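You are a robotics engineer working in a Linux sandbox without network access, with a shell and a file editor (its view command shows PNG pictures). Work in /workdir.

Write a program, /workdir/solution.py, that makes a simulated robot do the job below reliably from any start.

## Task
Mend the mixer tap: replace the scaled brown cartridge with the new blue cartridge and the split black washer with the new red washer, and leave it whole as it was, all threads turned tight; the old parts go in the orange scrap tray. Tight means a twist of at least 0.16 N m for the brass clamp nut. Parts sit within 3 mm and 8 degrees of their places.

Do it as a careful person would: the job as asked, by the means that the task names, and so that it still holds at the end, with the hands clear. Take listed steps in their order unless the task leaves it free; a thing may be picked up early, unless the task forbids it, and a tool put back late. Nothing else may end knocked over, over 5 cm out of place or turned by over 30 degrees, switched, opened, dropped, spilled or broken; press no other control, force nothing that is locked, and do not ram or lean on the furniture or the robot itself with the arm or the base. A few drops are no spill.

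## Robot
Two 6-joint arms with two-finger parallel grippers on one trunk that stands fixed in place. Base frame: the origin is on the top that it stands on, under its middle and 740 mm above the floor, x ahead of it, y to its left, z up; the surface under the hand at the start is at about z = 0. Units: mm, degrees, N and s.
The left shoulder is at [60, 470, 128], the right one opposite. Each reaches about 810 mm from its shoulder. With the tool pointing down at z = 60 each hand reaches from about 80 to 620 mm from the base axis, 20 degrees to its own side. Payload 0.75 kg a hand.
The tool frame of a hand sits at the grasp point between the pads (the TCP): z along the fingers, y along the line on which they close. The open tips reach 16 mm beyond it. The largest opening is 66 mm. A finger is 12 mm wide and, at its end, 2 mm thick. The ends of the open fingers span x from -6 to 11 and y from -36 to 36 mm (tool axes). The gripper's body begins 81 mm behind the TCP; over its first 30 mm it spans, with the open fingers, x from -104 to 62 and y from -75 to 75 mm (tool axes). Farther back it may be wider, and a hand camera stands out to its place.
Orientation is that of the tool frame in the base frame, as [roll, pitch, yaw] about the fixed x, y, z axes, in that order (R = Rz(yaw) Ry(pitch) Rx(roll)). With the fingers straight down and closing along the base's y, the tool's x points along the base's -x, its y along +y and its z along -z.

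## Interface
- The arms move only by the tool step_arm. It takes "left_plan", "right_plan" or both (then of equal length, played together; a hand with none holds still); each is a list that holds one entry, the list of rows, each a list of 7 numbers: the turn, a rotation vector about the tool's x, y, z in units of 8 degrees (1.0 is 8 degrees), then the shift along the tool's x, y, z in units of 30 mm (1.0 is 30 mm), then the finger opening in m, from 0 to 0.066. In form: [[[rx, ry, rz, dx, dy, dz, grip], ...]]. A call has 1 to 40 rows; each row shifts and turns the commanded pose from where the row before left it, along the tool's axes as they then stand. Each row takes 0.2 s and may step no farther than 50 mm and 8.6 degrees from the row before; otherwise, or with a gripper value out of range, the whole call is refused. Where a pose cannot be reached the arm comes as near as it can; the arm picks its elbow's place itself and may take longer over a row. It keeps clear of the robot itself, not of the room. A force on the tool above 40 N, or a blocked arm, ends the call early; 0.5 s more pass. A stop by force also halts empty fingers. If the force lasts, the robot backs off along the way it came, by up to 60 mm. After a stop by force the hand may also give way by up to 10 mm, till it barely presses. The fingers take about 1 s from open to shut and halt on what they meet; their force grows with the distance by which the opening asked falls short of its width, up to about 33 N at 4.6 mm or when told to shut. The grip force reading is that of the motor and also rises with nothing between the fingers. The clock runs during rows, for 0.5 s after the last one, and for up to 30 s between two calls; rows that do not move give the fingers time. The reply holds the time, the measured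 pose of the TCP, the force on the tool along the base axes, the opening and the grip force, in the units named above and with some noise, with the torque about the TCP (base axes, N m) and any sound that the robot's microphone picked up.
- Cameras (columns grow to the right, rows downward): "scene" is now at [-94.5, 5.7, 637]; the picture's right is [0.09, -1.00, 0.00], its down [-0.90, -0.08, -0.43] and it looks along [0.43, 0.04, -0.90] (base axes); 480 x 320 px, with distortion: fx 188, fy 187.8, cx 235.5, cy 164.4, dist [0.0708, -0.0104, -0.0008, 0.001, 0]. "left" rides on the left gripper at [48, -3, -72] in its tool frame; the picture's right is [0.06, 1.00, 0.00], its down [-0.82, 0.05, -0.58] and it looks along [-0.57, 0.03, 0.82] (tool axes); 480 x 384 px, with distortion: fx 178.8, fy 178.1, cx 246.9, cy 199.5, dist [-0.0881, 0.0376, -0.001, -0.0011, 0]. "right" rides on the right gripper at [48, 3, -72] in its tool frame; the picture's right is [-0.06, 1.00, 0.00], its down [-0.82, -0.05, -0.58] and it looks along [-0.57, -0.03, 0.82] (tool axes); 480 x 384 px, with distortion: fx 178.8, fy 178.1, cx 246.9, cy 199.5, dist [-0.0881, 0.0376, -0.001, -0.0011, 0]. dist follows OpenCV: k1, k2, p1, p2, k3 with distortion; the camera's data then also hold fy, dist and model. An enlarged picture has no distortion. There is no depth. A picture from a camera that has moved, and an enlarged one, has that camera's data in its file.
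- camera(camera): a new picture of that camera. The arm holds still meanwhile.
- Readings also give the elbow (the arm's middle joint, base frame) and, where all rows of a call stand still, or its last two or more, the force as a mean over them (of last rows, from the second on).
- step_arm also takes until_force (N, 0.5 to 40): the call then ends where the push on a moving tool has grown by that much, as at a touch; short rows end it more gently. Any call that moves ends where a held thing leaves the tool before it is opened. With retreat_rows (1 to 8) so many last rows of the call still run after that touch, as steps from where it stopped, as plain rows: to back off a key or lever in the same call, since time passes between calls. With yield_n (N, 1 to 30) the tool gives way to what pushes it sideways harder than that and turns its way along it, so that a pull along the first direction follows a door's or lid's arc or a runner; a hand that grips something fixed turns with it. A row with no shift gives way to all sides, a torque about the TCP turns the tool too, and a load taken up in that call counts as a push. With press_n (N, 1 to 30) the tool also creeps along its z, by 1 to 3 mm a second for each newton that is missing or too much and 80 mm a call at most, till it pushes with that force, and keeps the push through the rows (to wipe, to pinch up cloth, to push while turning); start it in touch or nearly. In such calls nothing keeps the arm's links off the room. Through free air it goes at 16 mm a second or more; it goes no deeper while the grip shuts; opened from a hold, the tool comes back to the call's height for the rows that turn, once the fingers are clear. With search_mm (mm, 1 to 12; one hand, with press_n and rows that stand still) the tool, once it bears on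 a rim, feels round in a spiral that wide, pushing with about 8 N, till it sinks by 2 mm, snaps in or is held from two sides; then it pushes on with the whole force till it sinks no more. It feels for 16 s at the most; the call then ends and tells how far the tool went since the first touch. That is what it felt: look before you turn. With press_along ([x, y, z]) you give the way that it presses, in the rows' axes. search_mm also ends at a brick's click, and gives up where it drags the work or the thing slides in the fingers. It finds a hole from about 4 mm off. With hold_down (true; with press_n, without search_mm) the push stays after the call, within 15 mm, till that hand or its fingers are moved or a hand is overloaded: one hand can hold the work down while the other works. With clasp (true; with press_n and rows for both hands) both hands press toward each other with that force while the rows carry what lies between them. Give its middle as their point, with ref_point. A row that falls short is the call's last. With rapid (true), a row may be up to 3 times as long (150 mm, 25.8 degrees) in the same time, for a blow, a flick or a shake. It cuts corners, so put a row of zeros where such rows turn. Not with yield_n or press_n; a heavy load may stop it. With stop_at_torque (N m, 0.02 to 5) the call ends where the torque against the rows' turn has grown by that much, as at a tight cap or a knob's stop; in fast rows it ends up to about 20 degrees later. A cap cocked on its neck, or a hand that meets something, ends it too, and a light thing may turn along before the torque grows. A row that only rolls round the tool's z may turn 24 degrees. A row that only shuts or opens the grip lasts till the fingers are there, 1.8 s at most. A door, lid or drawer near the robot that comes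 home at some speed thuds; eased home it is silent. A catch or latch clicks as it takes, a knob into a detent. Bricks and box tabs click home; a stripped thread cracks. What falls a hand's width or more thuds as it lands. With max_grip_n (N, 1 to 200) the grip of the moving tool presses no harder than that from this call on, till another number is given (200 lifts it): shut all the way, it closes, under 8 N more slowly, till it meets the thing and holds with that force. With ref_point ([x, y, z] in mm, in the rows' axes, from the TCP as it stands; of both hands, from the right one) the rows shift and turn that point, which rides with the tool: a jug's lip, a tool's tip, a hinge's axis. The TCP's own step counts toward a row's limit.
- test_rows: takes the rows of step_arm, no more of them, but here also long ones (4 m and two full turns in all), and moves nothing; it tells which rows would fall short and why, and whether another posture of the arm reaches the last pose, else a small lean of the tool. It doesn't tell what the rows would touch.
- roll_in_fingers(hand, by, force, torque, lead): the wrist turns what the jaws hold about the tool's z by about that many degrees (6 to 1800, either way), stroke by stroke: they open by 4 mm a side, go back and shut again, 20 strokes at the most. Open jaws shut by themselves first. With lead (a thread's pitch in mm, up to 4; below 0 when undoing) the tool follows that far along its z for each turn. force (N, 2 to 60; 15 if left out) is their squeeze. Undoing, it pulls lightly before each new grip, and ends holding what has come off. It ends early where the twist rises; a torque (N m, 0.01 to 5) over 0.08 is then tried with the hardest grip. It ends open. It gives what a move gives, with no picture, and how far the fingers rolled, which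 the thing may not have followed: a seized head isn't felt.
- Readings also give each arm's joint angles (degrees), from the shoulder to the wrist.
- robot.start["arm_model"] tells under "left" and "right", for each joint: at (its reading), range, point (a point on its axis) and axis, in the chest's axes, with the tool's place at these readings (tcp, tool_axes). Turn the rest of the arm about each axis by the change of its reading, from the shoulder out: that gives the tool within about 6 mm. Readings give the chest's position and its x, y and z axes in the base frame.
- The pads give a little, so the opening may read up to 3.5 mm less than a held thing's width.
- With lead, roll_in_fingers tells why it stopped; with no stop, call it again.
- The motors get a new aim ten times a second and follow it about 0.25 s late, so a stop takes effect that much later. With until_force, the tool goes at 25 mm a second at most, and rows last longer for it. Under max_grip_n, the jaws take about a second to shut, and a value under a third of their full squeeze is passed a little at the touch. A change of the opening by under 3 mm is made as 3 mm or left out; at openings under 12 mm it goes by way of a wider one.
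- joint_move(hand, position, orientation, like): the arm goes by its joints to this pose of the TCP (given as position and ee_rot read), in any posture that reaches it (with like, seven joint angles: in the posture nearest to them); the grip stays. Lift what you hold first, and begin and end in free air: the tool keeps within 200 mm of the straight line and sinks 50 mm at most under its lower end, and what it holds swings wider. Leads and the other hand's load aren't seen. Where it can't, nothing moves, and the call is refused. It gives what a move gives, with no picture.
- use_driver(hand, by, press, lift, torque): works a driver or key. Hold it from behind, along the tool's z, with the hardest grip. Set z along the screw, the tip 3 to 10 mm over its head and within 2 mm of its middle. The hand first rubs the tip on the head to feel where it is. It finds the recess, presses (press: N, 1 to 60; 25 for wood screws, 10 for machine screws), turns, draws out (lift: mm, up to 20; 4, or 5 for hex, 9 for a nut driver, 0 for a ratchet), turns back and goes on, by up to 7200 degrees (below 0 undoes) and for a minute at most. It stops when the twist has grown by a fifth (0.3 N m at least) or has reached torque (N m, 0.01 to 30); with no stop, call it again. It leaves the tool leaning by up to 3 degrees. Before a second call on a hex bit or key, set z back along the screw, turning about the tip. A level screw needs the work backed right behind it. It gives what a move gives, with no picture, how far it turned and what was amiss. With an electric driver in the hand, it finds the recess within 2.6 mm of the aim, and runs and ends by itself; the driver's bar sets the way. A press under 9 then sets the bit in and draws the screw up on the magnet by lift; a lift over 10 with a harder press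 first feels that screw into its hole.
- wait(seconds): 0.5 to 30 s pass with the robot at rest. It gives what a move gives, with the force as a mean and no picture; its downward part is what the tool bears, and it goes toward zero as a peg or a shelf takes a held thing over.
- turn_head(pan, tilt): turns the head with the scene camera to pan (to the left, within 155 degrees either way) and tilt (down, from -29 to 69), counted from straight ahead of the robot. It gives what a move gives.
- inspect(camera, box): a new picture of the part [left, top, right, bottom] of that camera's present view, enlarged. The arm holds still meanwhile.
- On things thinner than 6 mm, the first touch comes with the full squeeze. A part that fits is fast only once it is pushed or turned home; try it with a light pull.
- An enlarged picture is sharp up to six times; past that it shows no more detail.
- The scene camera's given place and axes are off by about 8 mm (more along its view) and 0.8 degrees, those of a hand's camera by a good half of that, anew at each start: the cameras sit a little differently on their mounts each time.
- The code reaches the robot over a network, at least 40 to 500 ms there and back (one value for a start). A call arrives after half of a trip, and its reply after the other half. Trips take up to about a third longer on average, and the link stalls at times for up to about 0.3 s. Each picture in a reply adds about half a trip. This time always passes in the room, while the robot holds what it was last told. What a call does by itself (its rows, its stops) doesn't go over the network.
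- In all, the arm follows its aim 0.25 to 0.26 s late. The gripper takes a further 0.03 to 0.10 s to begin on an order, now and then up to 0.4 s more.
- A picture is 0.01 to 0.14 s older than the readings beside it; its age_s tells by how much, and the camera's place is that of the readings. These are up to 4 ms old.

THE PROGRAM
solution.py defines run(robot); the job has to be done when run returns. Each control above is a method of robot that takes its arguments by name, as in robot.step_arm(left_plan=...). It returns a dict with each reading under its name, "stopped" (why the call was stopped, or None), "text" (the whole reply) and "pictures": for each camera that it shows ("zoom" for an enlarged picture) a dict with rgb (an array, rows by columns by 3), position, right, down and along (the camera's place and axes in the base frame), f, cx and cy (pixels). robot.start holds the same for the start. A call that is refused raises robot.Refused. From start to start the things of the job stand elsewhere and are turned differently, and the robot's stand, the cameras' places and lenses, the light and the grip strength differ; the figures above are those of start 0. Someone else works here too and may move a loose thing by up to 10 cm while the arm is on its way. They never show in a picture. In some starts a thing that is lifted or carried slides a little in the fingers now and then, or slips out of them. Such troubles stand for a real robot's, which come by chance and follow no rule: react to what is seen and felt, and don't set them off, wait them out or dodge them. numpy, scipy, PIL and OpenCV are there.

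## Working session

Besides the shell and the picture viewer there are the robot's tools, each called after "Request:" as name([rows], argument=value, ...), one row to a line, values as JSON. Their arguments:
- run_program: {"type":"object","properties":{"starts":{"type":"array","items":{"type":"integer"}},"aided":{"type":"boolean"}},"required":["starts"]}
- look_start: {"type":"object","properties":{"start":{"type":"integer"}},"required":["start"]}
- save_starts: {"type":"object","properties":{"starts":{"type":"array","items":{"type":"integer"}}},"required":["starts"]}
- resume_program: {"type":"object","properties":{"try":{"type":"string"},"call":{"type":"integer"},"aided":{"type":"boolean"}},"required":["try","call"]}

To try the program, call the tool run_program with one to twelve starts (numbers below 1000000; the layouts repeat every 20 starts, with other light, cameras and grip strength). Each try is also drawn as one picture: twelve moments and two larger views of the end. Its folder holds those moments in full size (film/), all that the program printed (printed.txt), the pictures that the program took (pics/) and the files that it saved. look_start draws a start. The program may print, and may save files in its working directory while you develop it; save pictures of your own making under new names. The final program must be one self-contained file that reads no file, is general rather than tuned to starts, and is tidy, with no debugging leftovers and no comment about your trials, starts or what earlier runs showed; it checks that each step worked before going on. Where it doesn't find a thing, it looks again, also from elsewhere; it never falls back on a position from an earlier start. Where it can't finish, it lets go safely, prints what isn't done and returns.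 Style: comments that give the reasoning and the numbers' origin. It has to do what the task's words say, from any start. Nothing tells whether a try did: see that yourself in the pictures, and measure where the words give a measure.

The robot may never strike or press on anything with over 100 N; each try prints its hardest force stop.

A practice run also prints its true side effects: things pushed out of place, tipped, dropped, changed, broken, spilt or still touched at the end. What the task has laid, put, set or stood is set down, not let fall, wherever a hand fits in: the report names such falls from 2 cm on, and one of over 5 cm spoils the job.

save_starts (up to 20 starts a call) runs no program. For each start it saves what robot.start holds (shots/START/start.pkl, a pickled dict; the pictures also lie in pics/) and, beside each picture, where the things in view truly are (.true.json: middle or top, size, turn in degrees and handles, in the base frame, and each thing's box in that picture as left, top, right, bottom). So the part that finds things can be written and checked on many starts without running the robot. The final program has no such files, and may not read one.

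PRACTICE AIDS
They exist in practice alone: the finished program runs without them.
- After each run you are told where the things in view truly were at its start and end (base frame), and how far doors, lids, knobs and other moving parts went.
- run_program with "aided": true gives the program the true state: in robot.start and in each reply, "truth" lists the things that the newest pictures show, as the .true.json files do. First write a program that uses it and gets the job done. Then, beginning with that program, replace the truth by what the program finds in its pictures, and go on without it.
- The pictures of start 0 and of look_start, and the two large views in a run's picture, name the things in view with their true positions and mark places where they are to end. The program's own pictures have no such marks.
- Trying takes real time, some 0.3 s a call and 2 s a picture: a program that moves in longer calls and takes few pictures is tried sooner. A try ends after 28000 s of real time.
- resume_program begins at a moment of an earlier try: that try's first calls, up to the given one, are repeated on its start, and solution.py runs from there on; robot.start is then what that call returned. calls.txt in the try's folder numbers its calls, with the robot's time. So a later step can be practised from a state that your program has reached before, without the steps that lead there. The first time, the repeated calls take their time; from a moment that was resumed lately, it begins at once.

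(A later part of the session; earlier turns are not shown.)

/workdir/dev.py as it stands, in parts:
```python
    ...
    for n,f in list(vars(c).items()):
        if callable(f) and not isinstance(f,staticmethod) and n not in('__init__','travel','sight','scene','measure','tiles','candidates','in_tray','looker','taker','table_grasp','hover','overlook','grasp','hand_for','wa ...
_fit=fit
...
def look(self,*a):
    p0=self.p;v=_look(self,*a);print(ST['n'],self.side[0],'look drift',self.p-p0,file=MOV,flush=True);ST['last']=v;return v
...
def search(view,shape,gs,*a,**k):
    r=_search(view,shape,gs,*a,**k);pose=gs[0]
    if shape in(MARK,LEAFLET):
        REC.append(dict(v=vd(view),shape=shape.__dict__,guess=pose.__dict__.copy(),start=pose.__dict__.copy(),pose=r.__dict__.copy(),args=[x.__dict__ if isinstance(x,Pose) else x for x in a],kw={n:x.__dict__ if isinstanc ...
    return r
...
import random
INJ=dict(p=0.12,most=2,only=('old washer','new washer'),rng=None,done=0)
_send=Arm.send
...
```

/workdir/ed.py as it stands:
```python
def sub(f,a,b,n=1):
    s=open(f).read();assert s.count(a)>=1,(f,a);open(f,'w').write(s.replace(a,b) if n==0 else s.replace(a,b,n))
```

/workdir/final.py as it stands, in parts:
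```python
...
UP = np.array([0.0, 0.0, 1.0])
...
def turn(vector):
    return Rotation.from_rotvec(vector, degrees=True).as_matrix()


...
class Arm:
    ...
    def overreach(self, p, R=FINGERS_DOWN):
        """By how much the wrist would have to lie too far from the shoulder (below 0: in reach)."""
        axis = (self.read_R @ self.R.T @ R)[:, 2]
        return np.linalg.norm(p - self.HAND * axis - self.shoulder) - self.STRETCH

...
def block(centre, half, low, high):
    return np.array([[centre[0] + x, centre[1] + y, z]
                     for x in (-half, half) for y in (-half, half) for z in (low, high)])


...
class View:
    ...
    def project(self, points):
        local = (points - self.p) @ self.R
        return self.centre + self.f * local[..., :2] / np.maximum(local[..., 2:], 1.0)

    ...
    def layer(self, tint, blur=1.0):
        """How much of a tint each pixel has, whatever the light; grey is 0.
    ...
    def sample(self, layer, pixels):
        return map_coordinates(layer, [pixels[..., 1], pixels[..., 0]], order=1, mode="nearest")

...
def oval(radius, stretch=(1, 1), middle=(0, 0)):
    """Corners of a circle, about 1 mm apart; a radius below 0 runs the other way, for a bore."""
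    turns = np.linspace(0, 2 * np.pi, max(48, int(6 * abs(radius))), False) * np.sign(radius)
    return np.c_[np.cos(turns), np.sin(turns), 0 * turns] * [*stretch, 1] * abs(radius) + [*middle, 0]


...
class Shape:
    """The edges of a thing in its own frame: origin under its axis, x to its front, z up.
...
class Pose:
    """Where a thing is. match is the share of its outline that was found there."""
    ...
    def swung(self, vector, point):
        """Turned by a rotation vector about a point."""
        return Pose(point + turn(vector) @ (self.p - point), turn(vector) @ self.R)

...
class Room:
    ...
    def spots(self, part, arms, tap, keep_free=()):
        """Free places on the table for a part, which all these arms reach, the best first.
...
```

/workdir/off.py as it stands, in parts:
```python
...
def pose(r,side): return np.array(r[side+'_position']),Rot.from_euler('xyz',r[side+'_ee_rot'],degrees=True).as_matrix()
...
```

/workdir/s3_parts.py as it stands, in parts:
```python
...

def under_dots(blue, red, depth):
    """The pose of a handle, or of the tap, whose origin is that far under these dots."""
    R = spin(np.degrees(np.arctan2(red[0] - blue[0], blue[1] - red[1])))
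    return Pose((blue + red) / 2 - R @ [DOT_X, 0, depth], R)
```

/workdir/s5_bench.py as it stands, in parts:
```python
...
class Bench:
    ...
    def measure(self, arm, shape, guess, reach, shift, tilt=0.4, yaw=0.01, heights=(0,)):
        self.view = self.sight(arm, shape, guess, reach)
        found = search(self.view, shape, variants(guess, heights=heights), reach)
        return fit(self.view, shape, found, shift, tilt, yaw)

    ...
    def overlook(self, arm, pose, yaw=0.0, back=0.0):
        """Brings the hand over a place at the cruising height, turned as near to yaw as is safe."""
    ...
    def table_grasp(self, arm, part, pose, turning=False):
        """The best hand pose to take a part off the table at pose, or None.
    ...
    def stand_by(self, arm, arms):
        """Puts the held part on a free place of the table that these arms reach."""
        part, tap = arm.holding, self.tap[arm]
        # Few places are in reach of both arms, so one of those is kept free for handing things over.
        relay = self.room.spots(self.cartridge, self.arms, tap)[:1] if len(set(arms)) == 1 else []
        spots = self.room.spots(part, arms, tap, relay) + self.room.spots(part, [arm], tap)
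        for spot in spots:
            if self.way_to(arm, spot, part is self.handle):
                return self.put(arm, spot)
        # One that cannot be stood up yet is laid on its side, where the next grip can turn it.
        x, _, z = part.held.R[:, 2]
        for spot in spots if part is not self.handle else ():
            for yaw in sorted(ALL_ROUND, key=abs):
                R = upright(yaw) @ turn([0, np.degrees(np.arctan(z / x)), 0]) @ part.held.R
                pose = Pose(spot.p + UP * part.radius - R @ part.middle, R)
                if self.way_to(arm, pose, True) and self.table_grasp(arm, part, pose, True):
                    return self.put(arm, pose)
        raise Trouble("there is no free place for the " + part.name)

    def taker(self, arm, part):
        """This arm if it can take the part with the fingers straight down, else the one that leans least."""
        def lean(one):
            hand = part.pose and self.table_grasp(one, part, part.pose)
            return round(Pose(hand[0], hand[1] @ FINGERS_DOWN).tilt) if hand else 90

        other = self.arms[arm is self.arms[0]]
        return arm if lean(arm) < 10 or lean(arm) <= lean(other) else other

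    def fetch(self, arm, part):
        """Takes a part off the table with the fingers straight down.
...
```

```bash
cd /workdir && sed -n 165,225p s5_bench.py; cat ed.py tr.sh lg.sh; cat /tmp/hole.py; cat dv.py
```

```text
        def covered(points, p):
            return np.linalg.norm(view.project(points) - view.project(p), axis=1).min() < 10 * view.scale(p)

        tint, level, z, least, most = part.cue
        found, known, leaflet = [], self.room.points([part]), self.room.fixed.get("leaflet")
        for middle, count, pixels in view.blobs(tint, level, 8):
            p = view.on_level(middle, z)[0]
            area = count / view.scale(p) ** 2
            if not (least < area < most and 0 < p[0] < 600 and abs(p[1]) < 520 and view.shows(p[None])[0]):
                continue
            if min(np.hypot(*(p - arm.shoulder)[:2]) for arm in self.arms) < 150:
                continue
            if leaflet is not None and covered(leaflet, p):       # its drawings show all the parts
                continue
            if part is self.tray:
                centre, (a, b), yaw = cv2.minAreaRect(np.float32(view.on_level(pixels, z)[:, :2]))
                found.append(Pose(at_height(centre, 0), spin(yaw + 90 * (b > a)), area))
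            else:
                doubt = most * (covered(known, p) or self.in_tray(p, 10))
                found.append(Pose(at_height(p, 0), self.tap[self.main].R, area - doubt))
        return sorted(found, key=lambda pose: -pose.match)

    def overlook(self, arm, pose, yaw=0.0, back=0.0):
        """Brings the hand over a place at the cruising height, turned as near to yaw as is safe."""
        options = []
        for twist in ALL_ROUND:
            R = upright(yaw + twist)
            p = at_height(pose.p + R[:, 0] * back, CRUISE)
            options.append((p, arm.in_reach(p, R), abs(twist) / 6))
        self.travel(arm, *(self.room.best(arm, options, arm.grip) or min(options, key=lambda o: o[2])[:2]), 5)

    def confirm(self, arm, part, guess):
        """The part's pose if the hand camera finds it near the guess, else None."""
        self.overlook(arm, guess, wrap(guess.yaw + 180) if part is self.handle else 0.0)
        guesses, reach = [guess], 22
        if part is self.handle:
            view = arm.look(block(guess.p, 45, 0, 25))
            guesses, reach = [under_dots(*view.on_level(pair, 21), 21) for pair in dot_pairs(view, 21)], 3
        elif not part.sure and part is not self.tray:
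            view = arm.look(block(guess.p, 70, 0, part.height))
            groups = part.postures(guess)
            guesses, reach = [search(view, part.shape, group, 36) for group in groups], 6
        best, least = None, 0.6 if part.height < 10 else part.enough  # a washer shows clearly
        for pose in guesses:
            yaw = 8 if part in (self.handle, self.tray) or pose.tilt > 45 else 0.01
            pose = self.measure(arm, part.shape, pose, reach, (5, 5, 4), yaw=yaw)
            if 45 < pose.tilt < 135:          # a lying part needs a second round to get its direction
                pose = fit(self.view, part.shape, pose, 3, 0.4, yaw)
            middle = pose(part.middle)
            sunk = pose(part.cloud)[:, 2].min() < -9                  # heights are good to 6 mm
            mistaken = sunk or np.hypot(*(middle - self.tap[arm].p)[:2]) < 30 or any(
                np.linalg.norm(other.pose(other.middle) - middle) < other.radius + 8
                for other in self.room.things if other is not part and other.pose and other.sure and other.height > 30)
            if pose.match > (best.match if best else least) and not mistaken:
                best = pose
        if best and best.tilt > 45:           # the flanks of the tap can pass for it, but from one place only
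            self.overlook(arm, Pose(best(part.middle)), arm.yaw, 40)
            best = self.measure(arm, part.shape, best, 7, 3, yaw=3)
            return best if best.match > least - 0.1 else None
        if best is None:
            return None
def sub(f,a,b,n=1):
    s=open(f).read();assert s.count(a)>=1,(f,a);open(f,'w').write(s.replace(a,b) if n==0 else s.replace(a,b,n))
#!/bin/bash
# tr.sh RUN : troubles per start
for d in runs/$1_start${2:-*}; do echo "== ${d##*start} $(tail -1 $d/log.txt | awk '{print $1,$2,$5}') $(head -c 60 $d/printed.txt)"; grep "!!\|STOP" $d/log.txt | grep -v "torque grew\|slipped out" | sed 's/; the commanded.*//; s/(the readings.*//; s/stopped in row.*hand)://; s/ Trouble//' | awk '{k=$1; if(k!=last || /STOP|INJ/ || prev ~ /STOP|INJ/) {$2="";print}; last=k; prev=$0}' | tr -s ' ' | sed 's/\[ /[/g' | cut -c1-${W:-110}; done
#!/bin/bash
# lg.sh RUN START FROM TO [moves]
awk -v a=$3 -v b=$4 '$1+0>=a && $1+0<=b' runs/$1_start$2/${5:-log}.txt | grep -v "> in_hand\|< in_hand\|< see_on\|< confirm\|look drift" | tr -s ' ' | sed 's/\[ /[/g; s/; the commanded.*//' | cut -c1-${W:-130}
import sys;sys.path.insert(0,'/workdir')
from dv import *
import re,collections
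D=collections.defaultdict(list)
N={'shroud':'shroud','nut':'nut','old cartridge':'brown','new cartridge':'blue'}
for f in sorted(glob.glob('runs/03[679]_start*/rec.pkl')+glob.glob('runs/04*_start*/rec.pkl')):
    for k,r in enumerate(pickle.load(open(f,'rb'))):
        m=re.search(r'(?:confirm|pick):(nut|shroud|old cartridge|new cartridge)$',r['path'])
        if not m or r['pose']['match']<0.38 or len(r['shape']['walls'])<3:continue
        p=m.group(1);P=Pose(r['pose']['p'],r['pose']['R']);t=[v for n,v in r['truth'].items() if N[p] in n]
        h={'nut':39,'shroud':44.5}.get(p,82)
        if not t or np.linalg.norm(P([0,0,h/2])-t[0]['centre'])>(16 if h<50 else 45):continue
        t=t[0];tag='%s#%d'%(f[5:-8].replace('_start','/'),k)
        if h<50 and P.tilt<20:
            v=mk(r['v']);S=Shape([(oval(10.2),h,h,'any','any')]);D[p,round(t['tilt']/90)].append((round(float(search(v,S,[P],1.5).match),2),tag))
        if h>50 and 60<P.tilt<120 and 70<t['tilt']<110:
            v=mk(r['v']);az=np.degrees(np.arctan2(P.R[1,2],P.R[0,2]));L=v.layer('brass')
            pts=[P([[0,0,z] for z in zs]) for zs in((70,74,78),(-20,-24,-28))]
            if not v.shows(np.concatenate(pts)).all():D[p,'unseen'].append((0,tag));continue
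            a,b=[v.sample(L,v.project(x)).mean() for x in pts]
            D[p,bool(np.linalg.norm(P([0,0,41])-t['centre'])<16)].append((round(float(a-b),2),tag))
for k,v in D.items():v.sort();print(k,len(v),v[:3],v[len(v)//2][0],v[-2:])
# offline helpers on top of the solution's sources
import glob,pickle,json,sys,os
exec(open('/workdir/s1_arm.py').read())
exec(open('/workdir/s2_view.py').read())
if os.path.exists('/workdir/s3_parts.py'):exec(open('/workdir/s3_parts.py').read())
np.set_printoptions(precision=2,suppress=True,linewidth=220,floatmode='fixed')
def mk(d):
    v=View(dict(rgb=d['rgb'],f=d['f'],cx=d['centre'][0],cy=d['centre'][1]),d['R'],d['p']);v.hand=d['hand'];return v
def scene(p): return View(p,camera_axes(p),np.array(p['position'],float))
def draw(v,shape=None,pose=None,gamma=.7,text='',k=1):
    im=np.uint8(np.clip((v.rgb/255)**gamma*255,0,255))
    if k!=1:im=cv2.resize(im,None,fx=k,fy=k,interpolation=cv2.INTER_CUBIC)
    im=np.ascontiguousarray(im)
    if shape is not None:
        for s,p in zip(*((shape,pose) if isinstance(shape,list) else ([shape],[pose]))):
            _,px,n,t=visible_edges(v,s,p)
            for u,tt in zip(px,t):cv2.circle(im,tuple(np.round(((u+.5)*k-.5)*8).astype(int)),6,(255,255,0) if tt=='any' else (0,255,0),-1,cv2.LINE_AA,3)
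    if text:cv2.putText(im,text,(3,16),0,.55,(0,255,255),1,cv2.LINE_AA)
    return im
def sheet(ims,cols,scale=1.,out='/tmp/m.png'):
    h=max(i.shape[0] for i in ims);w=max(i.shape[1] for i in ims);M=np.zeros((h*((len(ims)+cols-1)//cols),w*cols,3),np.uint8)
    for k,i in enumerate(ims):M[k//cols*h:k//cols*h+i.shape[0],k%cols*w:k%cols*w+i.shape[1]]=i
    cv2.imwrite(out,cv2.resize(M,None,fx=scale,fy=scale,interpolation=cv2.INTER_AREA)[...,::-1])
```

```bash
cd /workdir && cp -r s?_*.py /tmp/ && python3 - <<'E'
from ed import sub
f='s5_bench.py'
sub(f,'''            middle = pose(part.middle)
            sunk = pose(part.cloud)[:, 2].min() < -9                  # heights are good to 6 mm
            mistaken = sunk or np.hypot(*(middle - self.tap[arm].p)[:2]) < 30 or any(
                np.linalg.norm(other.pose(other.middle) - middle) < other.radius + 8
                for other in self.room.things if other is not part and other.pose and other.sure and other.height > 30)
            if pose.match > (best.match if best else least) and not mistaken:
                best = pose
        if best and best.tilt > 45:           # the flanks of the tap can pass for it, but from one place only
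            self.overlook(arm, Pose(best(part.middle)), arm.yaw, 40)
            best = self.measure(arm, part.shape, best, 7, 3, yaw=3)
''','''            if pose.match > (best.match if best else least) and self.plausible(arm, part, pose):
                best = pose
        if best and best.tilt > 45:           # the flanks of the tap can pass for it, but from one place only
            self.overlook(arm, Pose(best(part.middle)), arm.yaw, 40)
            if part.height > 50:
                best = by_its_stem(arm.look(block(best([0, 0, 25]), 62, 0, 30)), best)
            best = self.measure(arm, part.shape, best, 7, 3, yaw=3)
''')
sub(f,'''    def confirm(self, arm, part, guess):
''','''    def plausible(self, arm, part, pose):
        """Whether the part can really lie where its outline has just been found."""
        middle = pose(part.middle)
        if pose(part.cloud)[:, 2].min() < -9 or np.hypot(*(middle - self.tap[arm].p)[:2]) < 30:
            return False                      # in the table (heights are good to 6 mm) or in the tap
        if any(other is not part and other.pose and other.sure and other.height > 30
               and np.linalg.norm(other.pose(other.middle) - middle) < other.radius + 8
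               for other in self.room.things):
            return False
        if part in (self.nut, self.shroud) and not part.sure and pose.tilt < 45:
            # On its head it has much the same outline, but the small hole is not on top.
            hole = Shape([(oval(10.2), part.height, part.height, "any", "any")])
            return search(self.view, hole, [pose], 1.5).match > 0.6
        return True

    def confirm(self, arm, part, guess):
''')
sub(f,'''        """This arm if it can take the part with the fingers straight down, else the one that leans least."""
        def lean(one):
            hand = part.pose and self.table_grasp(one, part, part.pose)
''','''        """This arm if it can take the part with the fingers straight down, else the one that leans least.

        A fallen part goes to an arm that can give it the quarter turn.
        """
        def lean(one):
            hand = part.pose and self.table_grasp(one, part, part.pose)
            if hand and part.pose.tilt > 45:
                return 0 if self.table_grasp(one, part, part.pose, True) else 45
''')
sub(f,'''        x, _, z = part.held.R[:, 2]
        for spot in spots if part is not self.handle else ():
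''','''        x, _, z = part.held.R[:, 2]
        spots.sort(key=lambda spot: max(arm.overreach(spot.p), -80))  # well within reach first
        for spot in spots if part is not self.handle else ():
''')
sub('s3_parts.py','''def under_dots(''','''def by_its_stem(view, pose):
    """A lying cartridge's body looks the same either way round, so the brass of its stem decides."""
    def brass(way):
        return view.sample(view.layer("brass"), view.project(way(np.outer([70, 74, 78], UP)))).mean()

    return max(pose, pose.swung(UP * 180, pose([0, 0, 25])), key=brass)


def under_dots(''')
sub('dev.py',"INJ=dict(p=0.12,most=2,only=('old washer','new washer')","INJ=dict(p=0.06,most=1,only=('nut','shroud','old cartridge','new cartridge')")
sub('dev.py',"'leads','on_table'","'leads','plausible','on_table'")
E
./mk.sh; cat /tmp/falls.py; cat /tmp/end.py
```

```text
import glob,re,sys
N={'handle':'mixer handle','shroud':'chrome shroud','nut':'brass clamp nut','old washer':'split black washer','new washer':'new red washer','old cartridge':'scaled brown cartridge','new cartridge':'new blue cartridge'}
for d in sorted(glob.glob('runs/%s_start*'%sys.argv[1])):
    L=open(d+'/log.txt').read().split('\n')
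    for i,l in enumerate(L):
        m=re.search(r'INJECT ([a-z ]+) \[(.*?)\]',l)
        if m:
            t=next((x for x in L[i:] if ' T '+N[m.group(1)] in x),'')
            print(d[14:],l.split()[0],m.group(1),' '.join(m.group(2).split()),'->',t.split()[0] if t else '',t[t.find('['):])
import sys,glob,re
for d in sorted(glob.glob('runs/%s_start*'%sys.argv[1])):
    L=open(d+'/log.txt').read().split('\n');T={}
    for l in L:
        m=re.search(r' T (.*?) \[(.*?)\] y (\S+) t (\S+)',l)
        if m:T[m.group(1)]=[float(x) for x in m.group(2).split(',')]+[float(m.group(3)),float(m.group(4))]
    tw=[re.search(r'twist (\S+)',l).group(1) for l in L if ' roll 3 ' in l]
    print(d.split('start')[1],*['%s %.0f/%.0f'%(k.split()[-1][:4],v[2],v[4]) for k,v in T.items() if k.split()[0] in('new','brass')],'tw',' '.join(tw[-8:]))
```

Request:
run_program(starts=[120,121,122,123,124,125,126,127,128,129,130,131], aided=true)

```text
start 120: the program ran to its end; ended at 642 s after 492 calls; force stops 0; side effects: none; picture: runs/044_start120/film.png
truly, at the start (base frame, mm): new blue cartridge middle [202.0, -143.0, 41.0], turned 46.0 degrees; new red washer middle [108.0, -177.0, 4.0], turned 168.0 degrees; chrome shroud middle [230.0, 0.0, 108.0], turned -90.0 degrees; mixer handle middle [199.0, 0.0, 145.0], turned -90.0 degrees; scrap tray top [151.0, 247.0, 4.0], turned -124.0 degrees; orange scrap tray middle [151.0, 247.0, 13.0], turned -124.0 degrees; leaflet middle [530.0, -131.0, 133.0], turned -79.0 degrees
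truly, at the end (base frame, mm): new blue cartridge middle [228.0, 0.0, 107.0], turned -90.0 degrees; chrome shroud middle [230.0, 0.0, 108.0], turned -90.0 degrees; mixer handle middle [199.0, 0.0, 145.0], turned -90.0 degrees; scaled brown cartridge middle [132.0, 221.0, 45.0], turned -61.0 degrees; split black washer middle [168.0, 271.0, 8.0], turned -29.0 degrees; orange scrap tray middle [151.0, 247.0, 13.0], turned -124.0 degrees; leaflet middle [530.0, -131.0, 133.0], turned -79.0 degrees
The tap is mended, and the old parts are in the tray.

start 121: the program ran to its end; ended at 795 s after 577 calls; force stops 0; side effects: none; picture: runs/044_start121/film.png
truly, at the start (base frame, mm): new blue cartridge middle [91.0, -143.0, 41.0], turned 93.0 degrees; new red washer middle [246.0, -264.0, 4.0], turned 54.0 degrees; chrome shroud middle [330.0, -100.0, 108.0], turned -90.0 degrees; mixer handle middle [299.0, -100.0, 145.0], turned -90.0 degrees; scrap tray top [215.0, 119.0, 4.0], turned -61.0 degrees; orange scrap tray middle [215.0, 119.0, 13.0], turned -61.0 degrees; leaflet middle [545.0, -69.0, 133.0], turned -99.0 degrees
truly, at the end (base frame, mm): new red washer middle [329.0, -101.0, 120.0], turned 55.0 degrees; chrome shroud middle [330.0, -100.0, 108.0], turned -90.0 degrees; mixer handle middle [299.0, -101.0, 145.0], turned -88.0 degrees; scaled brown cartridge middle [226.0, 92.0, 45.0], turned -41.0 degrees; split black washer middle [200.0, 145.0, 8.0], turned -90.0 degrees; scrap tray top [215.0, 118.0, 4.0], turned -61.0 degrees; orange scrap tray middle [215.0, 118.0, 13.0], turned -61.0 degrees
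The tap is mended, and the old parts are in the tray.

start 122: the program ran to its end; ended at 688 s after 557 calls; force stops 0; side effects: none; picture: runs/044_start122/film.png
truly, at the start (base frame, mm): new blue cartridge middle [154.0, -116.0, 41.0], turned -81.0 degrees; new red washer middle [224.0, -211.0, 4.0], turned 60.0 degrees; chrome shroud middle [280.0, -50.0, 108.0], turned -90.0 degrees; mixer handle middle [249.0, -50.0, 145.0], turned -90.0 degrees; scrap tray top [185.0, 256.0, 4.0], turned -96.0 degrees; leaflet middle [491.0, 2.0, 133.0], turned -94.0 degrees; orange scrap tray middle [185.0, 256.0, 13.0], turned -96.0 degrees
truly, at the end (base frame, mm): new blue cartridge middle [279.0, -50.0, 107.0], turned -92.0 degrees; new red washer middle [279.0, -50.0, 120.0], turned 58.0 degrees; chrome shroud middle [280.0, -50.0, 108.0], turned -90.0 degrees; mixer handle middle [250.0, -49.0, 145.0], turned -91.0 degrees; scaled brown cartridge middle [174.0, 224.0, 45.0], turned -46.0 degrees; split black washer middle [185.0, 289.0, 8.0], turned -14.0 degrees; scrap tray top [185.0, 256.0, 4.0], turned -96.0 degrees; orange scrap tray middle [185.0, 256.0, 13.0], turned -96.0 degrees
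The tap is mended, and the old parts are in the tray.

start 123: the program ran to its end; ended at 925 s after 721 calls; force stops 0; side effects: none; picture: runs/044_start123/film.png
truly, at the start (base frame, mm): new blue cartridge middle [299.0, -272.0, 41.0], turned -156.0 degrees; new red washer middle [184.0, -147.0, 4.0], turned 82.0 degrees; chrome shroud middle [330.0, -50.0, 108.0], turned -90.0 degrees; mixer handle middle [299.0, -50.0, 145.0], turned -90.0 degrees; scrap tray top [185.0, 193.0, 4.0], turned -94.0 degrees; orange scrap tray middle [185.0, 193.0, 13.0], turned -94.0 degrees; leaflet middle [622.0, -69.0, 133.0], turned -78.0 degrees
truly, at the end (base frame, mm): new blue cartridge middle [329.0, -50.0, 107.0], turned -91.0 degrees; new red washer middle [330.0, -50.0, 120.0], turned 83.0 degrees; chrome shroud middle [330.0, -50.0, 108.0], turned -90.0 degrees; mixer handle middle [299.0, -51.0, 145.0], turned -89.0 degrees; scaled brown cartridge middle [183.0, 162.0, 45.0], turned -28.0 degrees; split black washer middle [187.0, 219.0, 8.0], turned -15.0 degrees; scrap tray top [186.0, 192.0, 4.0], turned -94.0 degrees; orange scrap tray middle [186.0, 192.0, 13.0], turned -94.0 degrees
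The tap is mended, and the old parts are in the tray.

start 124: the program ran to its end; ended at 1100 s after 928 calls; force stops 0; side effects: mixer cartridge old was dropped, not set down; picture: runs/044_start124/film.png
truly, at the start (base frame, mm): new blue cartridge middle [245.0, -234.0, 41.0], turned 122.0 degrees; new red washer middle [323.0, -104.0, 4.0], turned -51.0 degrees; chrome shroud middle [330.0, 50.0, 108.0], turned -90.0 degrees; mixer handle middle [299.0, 50.0, 145.0], turned -90.0 degrees; scrap tray top [180.0, 213.0, 4.0], turned -63.0 degrees; orange scrap tray middle [180.0, 213.0, 13.0], turned -63.0 degrees; leaflet middle [577.0, 112.0, 133.0], turned -110.0 degrees
truly, at the end (base frame, mm): new blue cartridge middle [328.0, 50.0, 107.0], turned -90.0 degrees; new red washer middle [329.0, 51.0, 120.0], turned -53.0 degrees; chrome shroud middle [330.0, 50.0, 108.0], turned -90.0 degrees; mixer handle middle [299.0, 50.0, 145.0], turned -90.0 degrees; scaled brown cartridge middle [174.0, 189.0, 20.0], turned 6.0 degrees; split black washer middle [165.0, 237.0, 8.0], turned -151.0 degrees; scrap tray top [178.0, 212.0, 4.0], turned -64.0 degrees; orange scrap tray middle [178.0, 212.0, 13.0], turned -64.0 degrees
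Could not scrap the old cartridge, because the old cartridge is not in sight.
Not done: scrap the old cartridge.

start 125: the program ran to its end; ended at 879 s after 581 calls; force stops 0; side effects: none; picture: runs/044_start125/film.png
truly, at the start (base frame, mm): new blue cartridge middle [101.0, -144.0, 41.0], turned 82.0 degrees; new red washer middle [373.0, -112.0, 4.0], turned -155.0 degrees; chrome shroud middle [330.0, 0.0, 108.0], turned -90.0 degrees; mixer handle middle [299.0, 0.0, 145.0], turned -90.0 degrees; scrap tray top [176.0, 138.0, 4.0], turned -69.0 degrees; orange scrap tray middle [176.0, 138.0, 13.0], turned -69.0 degrees; leaflet middle [529.0, 85.0, 133.0], turned -89.0 degrees
truly, at the end (base frame, mm): new blue cartridge middle [328.0, 0.0, 107.0], turned -90.0 degrees; new red washer middle [329.0, -1.0, 120.0], turned -66.0 degrees; chrome shroud middle [330.0, 0.0, 108.0], turned -89.0 degrees; mixer handle middle [299.0, 0.0, 145.0], turned -90.0 degrees; scaled brown cartridge middle [179.0, 106.0, 45.0], turned -123.0 degrees; split black washer middle [159.0, 161.0, 8.0], turned -149.0 degrees; scrap tray top [168.0, 133.0, 4.0], turned -68.0 degrees; orange scrap tray middle [168.0, 133.0, 13.0], turned -68.0 degrees
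The tap is mended, and the old parts are in the tray.

start 126: the program ran to its end; ended at 911 s after 876 calls; force stops 0; side effects: none; picture: runs/044_start126/film.png
truly, at the start (base frame, mm): new blue cartridge middle [141.0, -213.0, 41.0], turned 115.0 degrees; new red washer middle [216.0, -268.0, 4.0], turned -72.0 degrees; chrome shroud middle [180.0, -50.0, 108.0], turned -90.0 degrees; mixer handle middle [149.0, -50.0, 145.0], turned -90.0 degrees; scrap tray top [147.0, 260.0, 4.0], turned -95.0 degrees; leaflet middle [459.0, -134.0, 133.0], turned -72.0 degrees; orange scrap tray middle [147.0, 260.0, 13.0], turned -95.0 degrees
truly, at the end (base frame, mm): new blue cartridge middle [179.0, -50.0, 107.0], turned -89.0 degrees; new red washer middle [180.0, -50.0, 120.0], turned -119.0 degrees; brass clamp nut middle [180.0, -50.0, 108.0], turned 161.0 degrees; chrome shroud middle [180.0, -236.0, 26.0], turned -89.0 degrees; mixer handle middle [242.0, -368.0, 11.0], turned -91.0 degrees; scaled brown cartridge middle [137.0, 225.0, 45.0], turned -30.0 degrees; split black washer middle [141.0, 284.0, 8.0], turned -148.0 degrees; scrap tray top [141.0, 256.0, 4.0], turned -93.0 degrees; orange scrap tray middle [141.0, 256.0, 13.0], turned -93.0 degrees; leaflet middle [459.0, -134.0, 133.0], turned -72.0 degrees
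Could not fit the shroud, because the shroud is not in sight.
Not done: fit the shroud, fit the handle.

start 127: the program ran to its end; ended at 885 s after 631 calls; force stops 0; side effects: none; picture: runs/044_start127/film.png
truly, at the start (base frame, mm): new blue cartridge middle [237.0, 75.0, 41.0], turned 101.0 degrees; new red washer middle [76.0, -253.0, 4.0], turned 8.0 degrees; chrome shroud middle [180.0, -50.0, 108.0], turned -90.0 degrees; mixer handle middle [149.0, -50.0, 145.0], turned -90.0 degrees; scrap tray top [193.0, 217.0, 4.0], turned -125.0 degrees; leaflet middle [412.0, -37.0, 133.0], turned -94.0 degrees; orange scrap tray middle [193.0, 217.0, 13.0], turned -125.0 degrees
truly, at the end (base frame, mm): new blue cartridge middle [178.0, -50.0, 107.0], turned -90.0 degrees; chrome shroud middle [180.0, -50.0, 108.0], turned -90.0 degrees; mixer handle middle [299.0, -306.0, 17.0], turned -161.0 degrees; scaled brown cartridge middle [174.0, 193.0, 45.0], turned -62.0 degrees; split black washer middle [209.0, 244.0, 8.0], turned -30.0 degrees; scrap tray top [193.0, 217.0, 4.0], turned -125.0 degrees; orange scrap tray middle [193.0, 217.0, 13.0], turned -125.0 degrees; leaflet middle [412.0, -37.0, 133.0], turned -94.0 degrees
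Could not fit the handle, because the handle is not in sight.
Not done: fit the handle.

start 128: the program ran to its end; ended at 836 s after 710 calls; force stops 0; side effects: none; picture: runs/044_start128/film.png
truly, at the start (base frame, mm): new blue cartridge middle [416.0, -177.0, 41.0], turned 123.0 degrees; new red washer middle [278.0, -239.0, 4.0], turned -155.0 degrees; chrome shroud middle [330.0, -100.0, 108.0], turned -90.0 degrees; mixer handle middle [299.0, -100.0, 145.0], turned -90.0 degrees; scrap tray top [287.0, 160.0, 4.0], turned -74.0 degrees; leaflet middle [670.0, -227.0, 133.0], turned -92.0 degrees; orange scrap tray middle [287.0, 160.0, 13.0], turned -74.0 degrees
truly, at the end (base frame, mm): new blue cartridge middle [328.0, -101.0, 107.0], turned -90.0 degrees; new red washer middle [328.0, -102.0, 120.0], turned -151.0 degrees; brass clamp nut middle [251.0, -339.0, 19.0], turned 167.0 degrees; chrome shroud middle [381.0, -279.0, 22.0], turned -90.0 degrees; mixer handle middle [142.0, -187.0, 11.0], turned -90.0 degrees; scaled brown cartridge middle [287.0, 132.0, 45.0], turned -131.0 degrees; split black washer middle [276.0, 187.0, 8.0], turned -164.0 degrees; scrap tray top [279.0, 158.0, 4.0], turned -72.0 degrees; orange scrap tray middle [279.0, 158.0, 13.0], turned -72.0 degrees
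Could not fit the new washer, because the new washer is not home.
Not done: fit the new washer, fit the nut, fit the shroud, fit the handle.

start 129: the program ran to its end; ended at 984 s after 585 calls; force stops 0; side effects: none; picture: runs/044_start129/film.png
truly, at the start (base frame, mm): new blue cartridge middle [157.0, -159.0, 41.0], turned -97.0 degrees; new red washer middle [301.0, -284.0, 4.0], turned -8.0 degrees; chrome shroud middle [330.0, -50.0, 108.0], turned -90.0 degrees; mixer handle middle [299.0, -50.0, 145.0], turned -90.0 degrees; scrap tray top [260.0, 108.0, 4.0], turned -127.0 degrees; orange scrap tray middle [260.0, 108.0, 13.0], turned -127.0 degrees; leaflet middle [561.0, -25.0, 133.0], turned -75.0 degrees
truly, at the end (base frame, mm): new blue cartridge middle [328.0, -50.0, 107.0], turned -90.0 degrees; new red washer middle [329.0, -50.0, 120.0], turned -8.0 degrees; chrome shroud middle [330.0, -50.0, 108.0], turned -88.0 degrees; mixer handle middle [299.0, -50.0, 145.0], turned -91.0 degrees; scaled brown cartridge middle [243.0, 82.0, 45.0], turned -72.0 degrees; split black washer middle [278.0, 133.0, 8.0], turned -31.0 degrees; scrap tray top [260.0, 107.0, 4.0], turned -127.0 degrees; orange scrap tray middle [260.0, 107.0, 13.0], turned -127.0 degrees
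The tap is mended, and the old parts are in the tray.

start 130: the program ran to its end; ended at 787 s after 640 calls; force stops 0; side effects: none; picture: runs/044_start130/film.png
truly, at the start (base frame, mm): new blue cartridge middle [143.0, -43.0, 41.0], turned -92.0 degrees; new red washer middle [375.0, -165.0, 4.0], turned 98.0 degrees; chrome shroud middle [330.0, 0.0, 108.0], turned -90.0 degrees; mixer handle middle [299.0, 0.0, 145.0], turned -90.0 degrees; scrap tray top [194.0, 145.0, 4.0], turned -112.0 degrees; orange scrap tray middle [194.0, 145.0, 13.0], turned -112.0 degrees; leaflet middle [600.0, -8.0, 133.0], turned -74.0 degrees
truly, at the end (base frame, mm): new blue cartridge middle [329.0, 0.0, 107.0], turned -90.0 degrees; new red washer middle [329.0, 0.0, 120.0], turned 111.0 degrees; chrome shroud middle [330.0, 0.0, 108.0], turned 141.0 degrees; mixer handle middle [300.0, 1.0, 145.0], turned -91.0 degrees; scaled brown cartridge middle [177.0, 120.0, 45.0], turned -60.0 degrees; split black washer middle [200.0, 178.0, 8.0], turned -29.0 degrees; scrap tray top [188.0, 148.0, 4.0], turned -111.0 degrees; orange scrap tray middle [188.0, 148.0, 13.0], turned -111.0 degrees
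The tap is mended, and the old parts are in the tray.

start 131: the program ran to its end; ended at 697 s after 561 calls; force stops 0; side effects: none; picture: runs/044_start131/film.png
truly, at the start (base frame, mm): new blue cartridge middle [377.0, -132.0, 41.0], turned 72.0 degrees; new red washer middle [252.0, -215.0, 4.0], turned 10.0 degrees; chrome shroud middle [280.0, -50.0, 108.0], turned -90.0 degrees; mixer handle middle [249.0, -50.0, 145.0], turned -90.0 degrees; scrap tray top [386.0, 223.0, 4.0], turned -89.0 degrees; orange scrap tray middle [386.0, 223.0, 13.0], turned -89.0 degrees; leaflet middle [568.0, 68.0, 133.0], turned -86.0 degrees
truly, at the end (base frame, mm): new blue cartridge middle [278.0, -50.0, 107.0], turned -91.0 degrees; new red washer middle [279.0, -51.0, 120.0], turned 9.0 degrees; chrome shroud middle [280.0, -50.0, 108.0], turned -91.0 degrees; mixer handle middle [250.0, -49.0, 145.0], turned -92.0 degrees; scaled brown cartridge middle [388.0, 192.0, 45.0], turned -28.0 degrees; split black washer middle [388.0, 251.0, 8.0], turned -150.0 degrees; scrap tray top [387.0, 223.0, 4.0], turned -89.0 degrees; orange scrap tray middle [387.0, 223.0, 13.0], turned -89.0 degrees
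The tap is mended, and the old parts are in the tray.
```

```bash
cd /workdir; python3 /tmp/falls.py 044; ./tr.sh 044; python3 /tmp/end.py 044
```

```text
121 216 old cartridge 164.8 -28.4 77.2 -> 222 [194.0, -128.0, 16.0] y -178.0 t 90 [-6.0, 38.0]
123 491 nut 331.5 -44.4 166.3 -> 498 [330.0, -50.0, 112.0] y 180.0 t 0 [93.0, 132.0]
124 201 old cartridge 335.2 54.6 205.8 -> 208 [174.0, 189.0, 20.0] y 6.0 t 90 [2.0, 39.0]
125 199 old cartridge 183.3 99.2 84.3 -> 205 [178.0, 106.0, 45.0] y -122.0 t 0 [4.0, 86.0]
126 81 shroud 101.2 -124.3 206.0 -> 455 [75.0, -125.0, 23.0] y -18.0 t 180 [0.0, 45.0]
127 341 nut 351.8 -334.6 54.1 -> 347 [348.0, -332.0, 19.0] y 134.0 t 0 [0.0, 39.0]
128 302 new cartridge 328.6 -104.2 125.7 -> 313 [327.0, -100.0, 111.0] y -89.0 t 2 [69.0, 153.0]
129 129 nut 334.8 -52.7 174.7 -> 152 [330.0, -47.0, 173.0] y 180.0 t 0 [154.0, 193.0]
130 78 shroud 345.7 -251.9 207.4 -> 83 [300.0, -100.0, 26.0] y 128.0 t 170 [-2.0, 54.0]
== 120 492 642 531 The tap is mended, and the old parts are in the tray.
== 121 577 795 651 The tap is mended, and the old parts are in the tray.
216 !! INJECT old cartridge [164.8 -28.4 77.2] scrap:old cartridge/stand_by:/put:
== 122 557 688 579 The tap is mended, and the old parts are in the tray.
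== 123 721 925 753 The tap is mended, and the old parts are in the tray.
354 !! pick the new washer has gone from under the hand
491 !! INJECT nut [331.5 -44.4 166.3] fit_nut:nut/slide_on:nut
== 124 928 1100 896 Could not scrap the old cartridge, because the old cartridge
201 !! INJECT old cartridge [335.2 54.6 205.8] scrap:old cartridge/locate:tray/confirm:tray
291 !! pick the old cartridge has gone from under the hand
379 !! pick the old cartridge has gone from under the hand
470 !! pick the old cartridge has gone from under the hand
519 !! locate the old cartridge is not in sight
== 125 581 879 695 The tap is mended, and the old parts are in the tray.
199 !! INJECT old cartridge [183.3 99.2 84.3] scrap:old cartridge/put:
== 126 876 911 788 Could not fit the shroud, because the shroud is not in sight
81 !! INJECT shroud [101.2 -124.3 206.0] park:shroud/stand_by:/put:
529 !! pick the shroud has gone from under the hand
600 !! locate the shroud is not in sight
676 !! locate the shroud is not in sight
752 !! locate the shroud is not in sight
873 !! locate the shroud is not in sight
== 127 631 884 703 Could not fit the handle, because the handle is not in sight
341 !! INJECT nut [351.8 -334.6 54.1] fit_nut:nut/fetch:nut/pick:nut
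504 !! pick the fingers did not close on the handle
533 !! locate the handle is not in sight
564 !! locate the handle is not in sight
595 !! locate the handle is not in sight
628 !! locate the handle is not in sight
== 128 710 836 704 Could not fit the new washer, because the new washer is not 
302 !! INJECT new cartridge [328.6 -104.2 125.7] fit_cartridge:new cartridge
365 !! fit_washer the new washer is not home
449 !! fit_washer the new washer is not home
523 !! fit_washer the new washer is not home
617 !! fit_washer the new washer is not home
707 !! fit_washer the new washer is not home
== 129 585 983 780 The tap is mended, and the old parts are in the tray.
129 !! INJECT nut [334.8 -52.7 174.7] park:nut/take_off:nut/pull:
== 130 640 787 668 The tap is mended, and the old parts are in the tray.
78 !! INJECT shroud [345.7 -251.9 207.4] park:shroud/stand_by:/put:
== 131 561 697 589 The tap is mended, and the old parts are in the tray.
120 cart 107/0 wash 120/0 nut 108/0 tw 0.19 0.13 0.33 0.42 0.38 0.7 0.94
121 cart 107/0 wash 120/0 nut 108/0 tw 0.4 0.43 0.32 0.29 0.06 0.41 0.61 0.85
122 cart 107/0 wash 120/0 nut 108/0 tw 0.38 0.28 0.11 0.37 0.45 0.81
123 cart 107/0 wash 120/0 nut 108/0 tw 0.38 0.34 0.36 0.39 0.2 0.24 0.47 0.7
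124 cart 107/0 wash 120/0 nut 108/0 tw 0.27 0.23 0.11 0.32 0.36 0.53 0.87
125 cart 107/0 wash 120/0 nut 108/0 tw 0.35 0.4 0.54 0.79
126 cart 107/0 wash 120/0 nut 108/0 tw 0.35 0.36 0.33 0.31 0.12 0.21 0.57 0.73
127 cart 107/1 wash 120/1 nut 108/0 tw 0.36 0.36 0.41 0.38 0.36 0.21 0.53 0.75
128 cart 107/2 wash 120/2 nut 19/0 tw 
129 cart 107/0 wash 120/0 nut 108/0 tw 0.38 0.36 0.27 0.17 0.39 0.42 0.67 0.69
130 cart 107/0 wash 120/0 nut 108/0 tw 0.33 0.29 0.14 0.34 0.64 0.9
131 cart 107/0 wash 120/0 nut 108/0 tw 0.41 0.45 0.31 0.15 0.38 0.59 0.89
```

```bash
cd /workdir && ./lg.sh 044 127 488 535; echo; grep "T mixer handle" runs/044_start127/log.txt | tr -s ' '; echo; ./lg.sh 044 128 290 368
```

```text
 491 692 fit#76 s1.00 P[242.0 -318.8 -0.5] y180 t0.0 m1.00 d [0.2 0.0 -0.5] rot [-0.0 0.0 0.2]
 491 692 < locate r
 491 692 > pick r handle
 495 696 fit#77 s1.00 P[241.9 -319.9 -0.5] y179 t0.0 m1.00 d [-0.1 -1.0 -0.0] rot [-0.0 -0.0 -0.4]
 503 707 shut r 5.8 at [243.8 -317.8 18.3] yaw -0
 504 709 !! pick Trouble the fingers did not close on the handle
 504 709 !! fetch Trouble the fingers did not close on the handle
 504 709 !! fit_handle Trouble the fingers did not close on the handle
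 504 709 > free_hands
 506 713 > fit_handle handle
 506 713 > park handle
 506 713 > take_off r handle
 506 713 < take_off False
 506 713 > locate r handle
 507 715 > confirm r handle P[241.9 -319.9 -0.5] y179 t0.0 m1.00
 508 715 T mixer handle [299.0, -306.0, 17.0] y -161.0 t 90 [-13.0, 47.0]
 522 728 > confirm r handle P[317.0 -296.3 0.0] y180 t0.0 m18.57
 524 733 > confirm l handle P[189.9 175.9 2.4] y0 t0.0 m0.00
 527 741 > confirm l handle P[154.0 201.4 2.4] y0 t0.0 m0.00
 529 742 > confirm l handle P[227.0 228.0 2.4] y0 t0.0 m0.00
 531 744 > confirm l handle P[191.2 253.5 2.4] y0 t0.0 m0.00
 533 745 !! locate Trouble the handle is not in sight
 533 745 !! park Trouble the handle is not in sight
 533 745 !! fit_handle Trouble the handle is not in sight
 533 745 > free_hands
 535 748 > fit_handle handle
 535 748 > park handle
 535 748 > take_off r handle
 535 748 > seek_on_tap r handle

 4 6 T mixer handle [149.0, -50.0, 145.0] y -90.0 t 0 [135.0, 156.0]
 49 67 T mixer handle [149.0, -51.0, 170.0] y -90.0 t 0 [159.0, 180.0]
 52 72 T mixer handle [208.0, -321.0, 203.0] y -90.0 t 1 [192.0, 214.0]
 69 94 T mixer handle [211.0, -319.0, 11.0] y -90.0 t 0 [0.0, 21.0]
 508 715 T mixer handle [299.0, -306.0, 17.0] y -161.0 t 90 [-13.0, 47.0]

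 290 382 lined 3 [-0.4 -0.1 0.6]
 291 384 push 2 to [331.1 -103.2 134.4] err [-1.3 0.3 -2.5] F [0.5 1.4 4.3] op 28.3
 292 385 push 5 to [331.1 -103.2 129.4] err [-1.6 0.0 -5.4] F [-3.9 -5.2 1.7] op 28.3
 293 386 push 6 to [331.1 -103.2 123.4] err [-1.7 -0.3 -2.4] F [8.4 12.2 3.1] op 28.3
 294 386 T new blue cartridge [327.0, -100.0, 126.0] y -88.0 t 2 [84.0, 168.0]
 294 386 fit#51 s0.66 P[325.7 -101.5 83.9] y179 t1.3 m0.61 d [-0.4 0.6 -0.1] rot [0.4 0.5 -0.8]
 294 386 < slide_on ([331.1 -103.2 104.3] R-28)
 298 390 fit#52 s0.79 P[327.2 -102.4 83.9] y-180 t0.4 m0.79 d [-1.1 -0.6 -2.5] rot [-0.4 -0.2 0.3]
 301 393 shut r 28.3 at [329.9 -103.6 137.5] yaw -28
 302 396 !! INJECT new cartridge [328.6 -104.2 125.7] fit_cartridge:new cartridge
 303 398 push 6 to [331.1 -103.2 130.0] err [-2.4 -0.5 -4.5] F [-0.1 0.6 5.3] op 28.3
 304 400 push 6 to [331.1 -103.2 121.0] err [-2.2 -0.4 -6.5] F [1.6 0.5 13.4] op 28.3
 305 401 push 12 to [331.1 -103.2 121.0] err [-2.2 -0.4 -6.5] F [4.2 2.1 5.9] op 28.3
 306 403 push 18 to [331.1 -103.2 121.0] err [-1.9 -0.7 -6.5] F [5.6 2.3 12.4] op 28.3
 308 406 > see_on_tap r 66 148
 313 411 T new blue cartridge [327.0, -100.0, 111.0] y -89.0 t 2 [69.0, 153.0]
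 313 411 fit#53 s0.64 P[327.4 -101.8 70.2] y179 t0.7 m0.79 d [-1.0 -0.1 2.9] rot [0.7 -0.2 -1.0]
 313 411 > fit_washer new washer
 313 411 > park new washer
 313 411 > take_off r new washer
 313 411 < take_off False
 313 411 > fetch r new washer
 313 411 > locate r new washer
 313 411 > confirm r new washer P[274.5 -239.3 0.0] y180 t0.0 m619.31
 316 414 fit#54 s1.00 P[275.9 -239.2 0.1] y180 t0.1 m1.00 d [1.4 0.1 0.1] rot [-0.0 -0.1 -0.0]
 316 414 < locate r
 316 414 > pick r new washer
 320 418 fit#55 s1.00 P[277.0 -240.2 0.3] y180 t0.2 m0.96 d [1.0 -1.0 0.2] rot [-0.1 -0.2 0.0]
 324 424 shut r 28.0 at [279.6 -240.9 17.0] yaw -15
 325 424 T new red washer [278.0, -238.0, 4.0] y -156.0 t 0 [0.0, 8.0]
 325 424 fit#56 s0.96 P[277.9 -240.3 -0.4] y-15 t0.2 m0.95 d [1.0 -0.1 -0.7] rot [0.1 0.1 -0.1]
 326 426 > slide_on new washer P[327.1 -102.6 120.2] y179 t0.0 m0.79 32 ((19 0))
 327 426 T new red washer [278.0, -240.0, 35.0] y -156.0 t 0 [31.0, 39.0]
 327 426 fit#57 s0.95 P[277.0 -241.1 31.4] y-15 t1.3 m0.94 d [-0.7 0.1 1.0] rot [-0.3 1.1 -0.0]
 331 431 T new red washer [329.0, -100.0, 168.0] y -142.0 t 2 [164.0, 172.0]
 331 431 fit#58 s0.94 P[327.6 -102.0 164.3] y-1 t0.5 m0.94 d [-0.7 -0.1 0.3] rot [0.1 0.4 -0.1]
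 336 436 lined 5 [0.4 -0.3 -0.0]
 337 438 push 0 to [328.7 -102.8 155.8] err [-0.1 -0.0 -0.2] F [3.5 3.1 4.3] op 31.1
 338 438 T new red washer [328.0, -101.0, 142.0] y -142.0 t 2 [138.0, 147.0]
 338 438 fit#59 s0.94 P[326.5 -102.7 139.5] y-1 t1.6 m0.89 d [-0.6 -0.1 0.5] rot [0.4 -1.2 0.0]
 338 438 < slide_on ([328.7 -102.8 135.9] R-1)
 339 440 shut r 30.8 at [327.9 -103.8 155.1] yaw -1
 339 440 > slide_on new washer P[327.1 -102.6 120.2] y179 t0.0 m0.79 16 ((13 1) (8 1))
 340 440 T new red washer [327.0, -102.0, 142.0] y -142.0 t 2 [138.0, 147.0]
 340 440 fit#60 s0.89 P[326.4 -103.6 138.8] y-1 t2.9 m0.92 d [0.5 0.1 -0.6] rot [0.4 -1.3 -0.1]
 354 453 lined 14 [0.7 -0.3 2.7]
 355 454 push 1 to [329.4 -102.6 149.8] err [-0.4 0.3 -2.3] F [0.6 2.9 4.2] op 30.8
 356 455 push 1 to [329.4 -102.6 144.8] err [-0.3 -0.2 0.2] F [8.9 12.1 2.9] op 30.8
 357 455 T new red washer [328.0, -101.0, 132.0] y -142.0 t 1 [128.0, 136.0]
 357 455 fit#61 s0.92 P[326.9 -102.7 128.0] y-1 t0.2 m0.77 d [0.1 0.2 -0.4] rot [0.1 -0.2 -0.1]
 358 455 fit#62 s0.00 P[326.9 -102.7 127.9] y-1 t0.2 m0.75 d [0.2 -0.0 -0.5] rot [0.3 -0.2 -0.0]
 358 455 < slide_on ([329.4 -102.6 137.2] R-1)
 359 458 push 2 to [329.4 -102.6 138.2] err [0.9 -1.1 -1.2] F [-4.5 -6.5 1.4] op 30.8
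 360 459 push 5 to [329.4 -102.6 138.2] err [1.0 -0.9 -3.5] F [-4.9 -7.2 1.1] op 30.8
 362 462 > see_on_tap r 116 148
 365 464 T new blue cartridge [328.0, -101.0, 108.0] y -89.0 t 1 [67.0, 150.0]
 365 464 T new red washer [329.0, -102.0, 121.0] y -142.0 t 1 [117.0, 126.0]
 365 464 fit#63 s0.79 P[327.7 -103.2 117.1] y180 t1.6 m0.83 d [-0.7 -1.5 -0.2] rot [0.8 -1.4 -0.0]
 365 464 !! fit_washer Trouble the new washer is not home
 365 464 > free_hands
 367 466 > fit_washer new washer
 367 466 > park new washer
 367 466 > take_off r new washer
 367 466 > seek_on_tap r new washer
```

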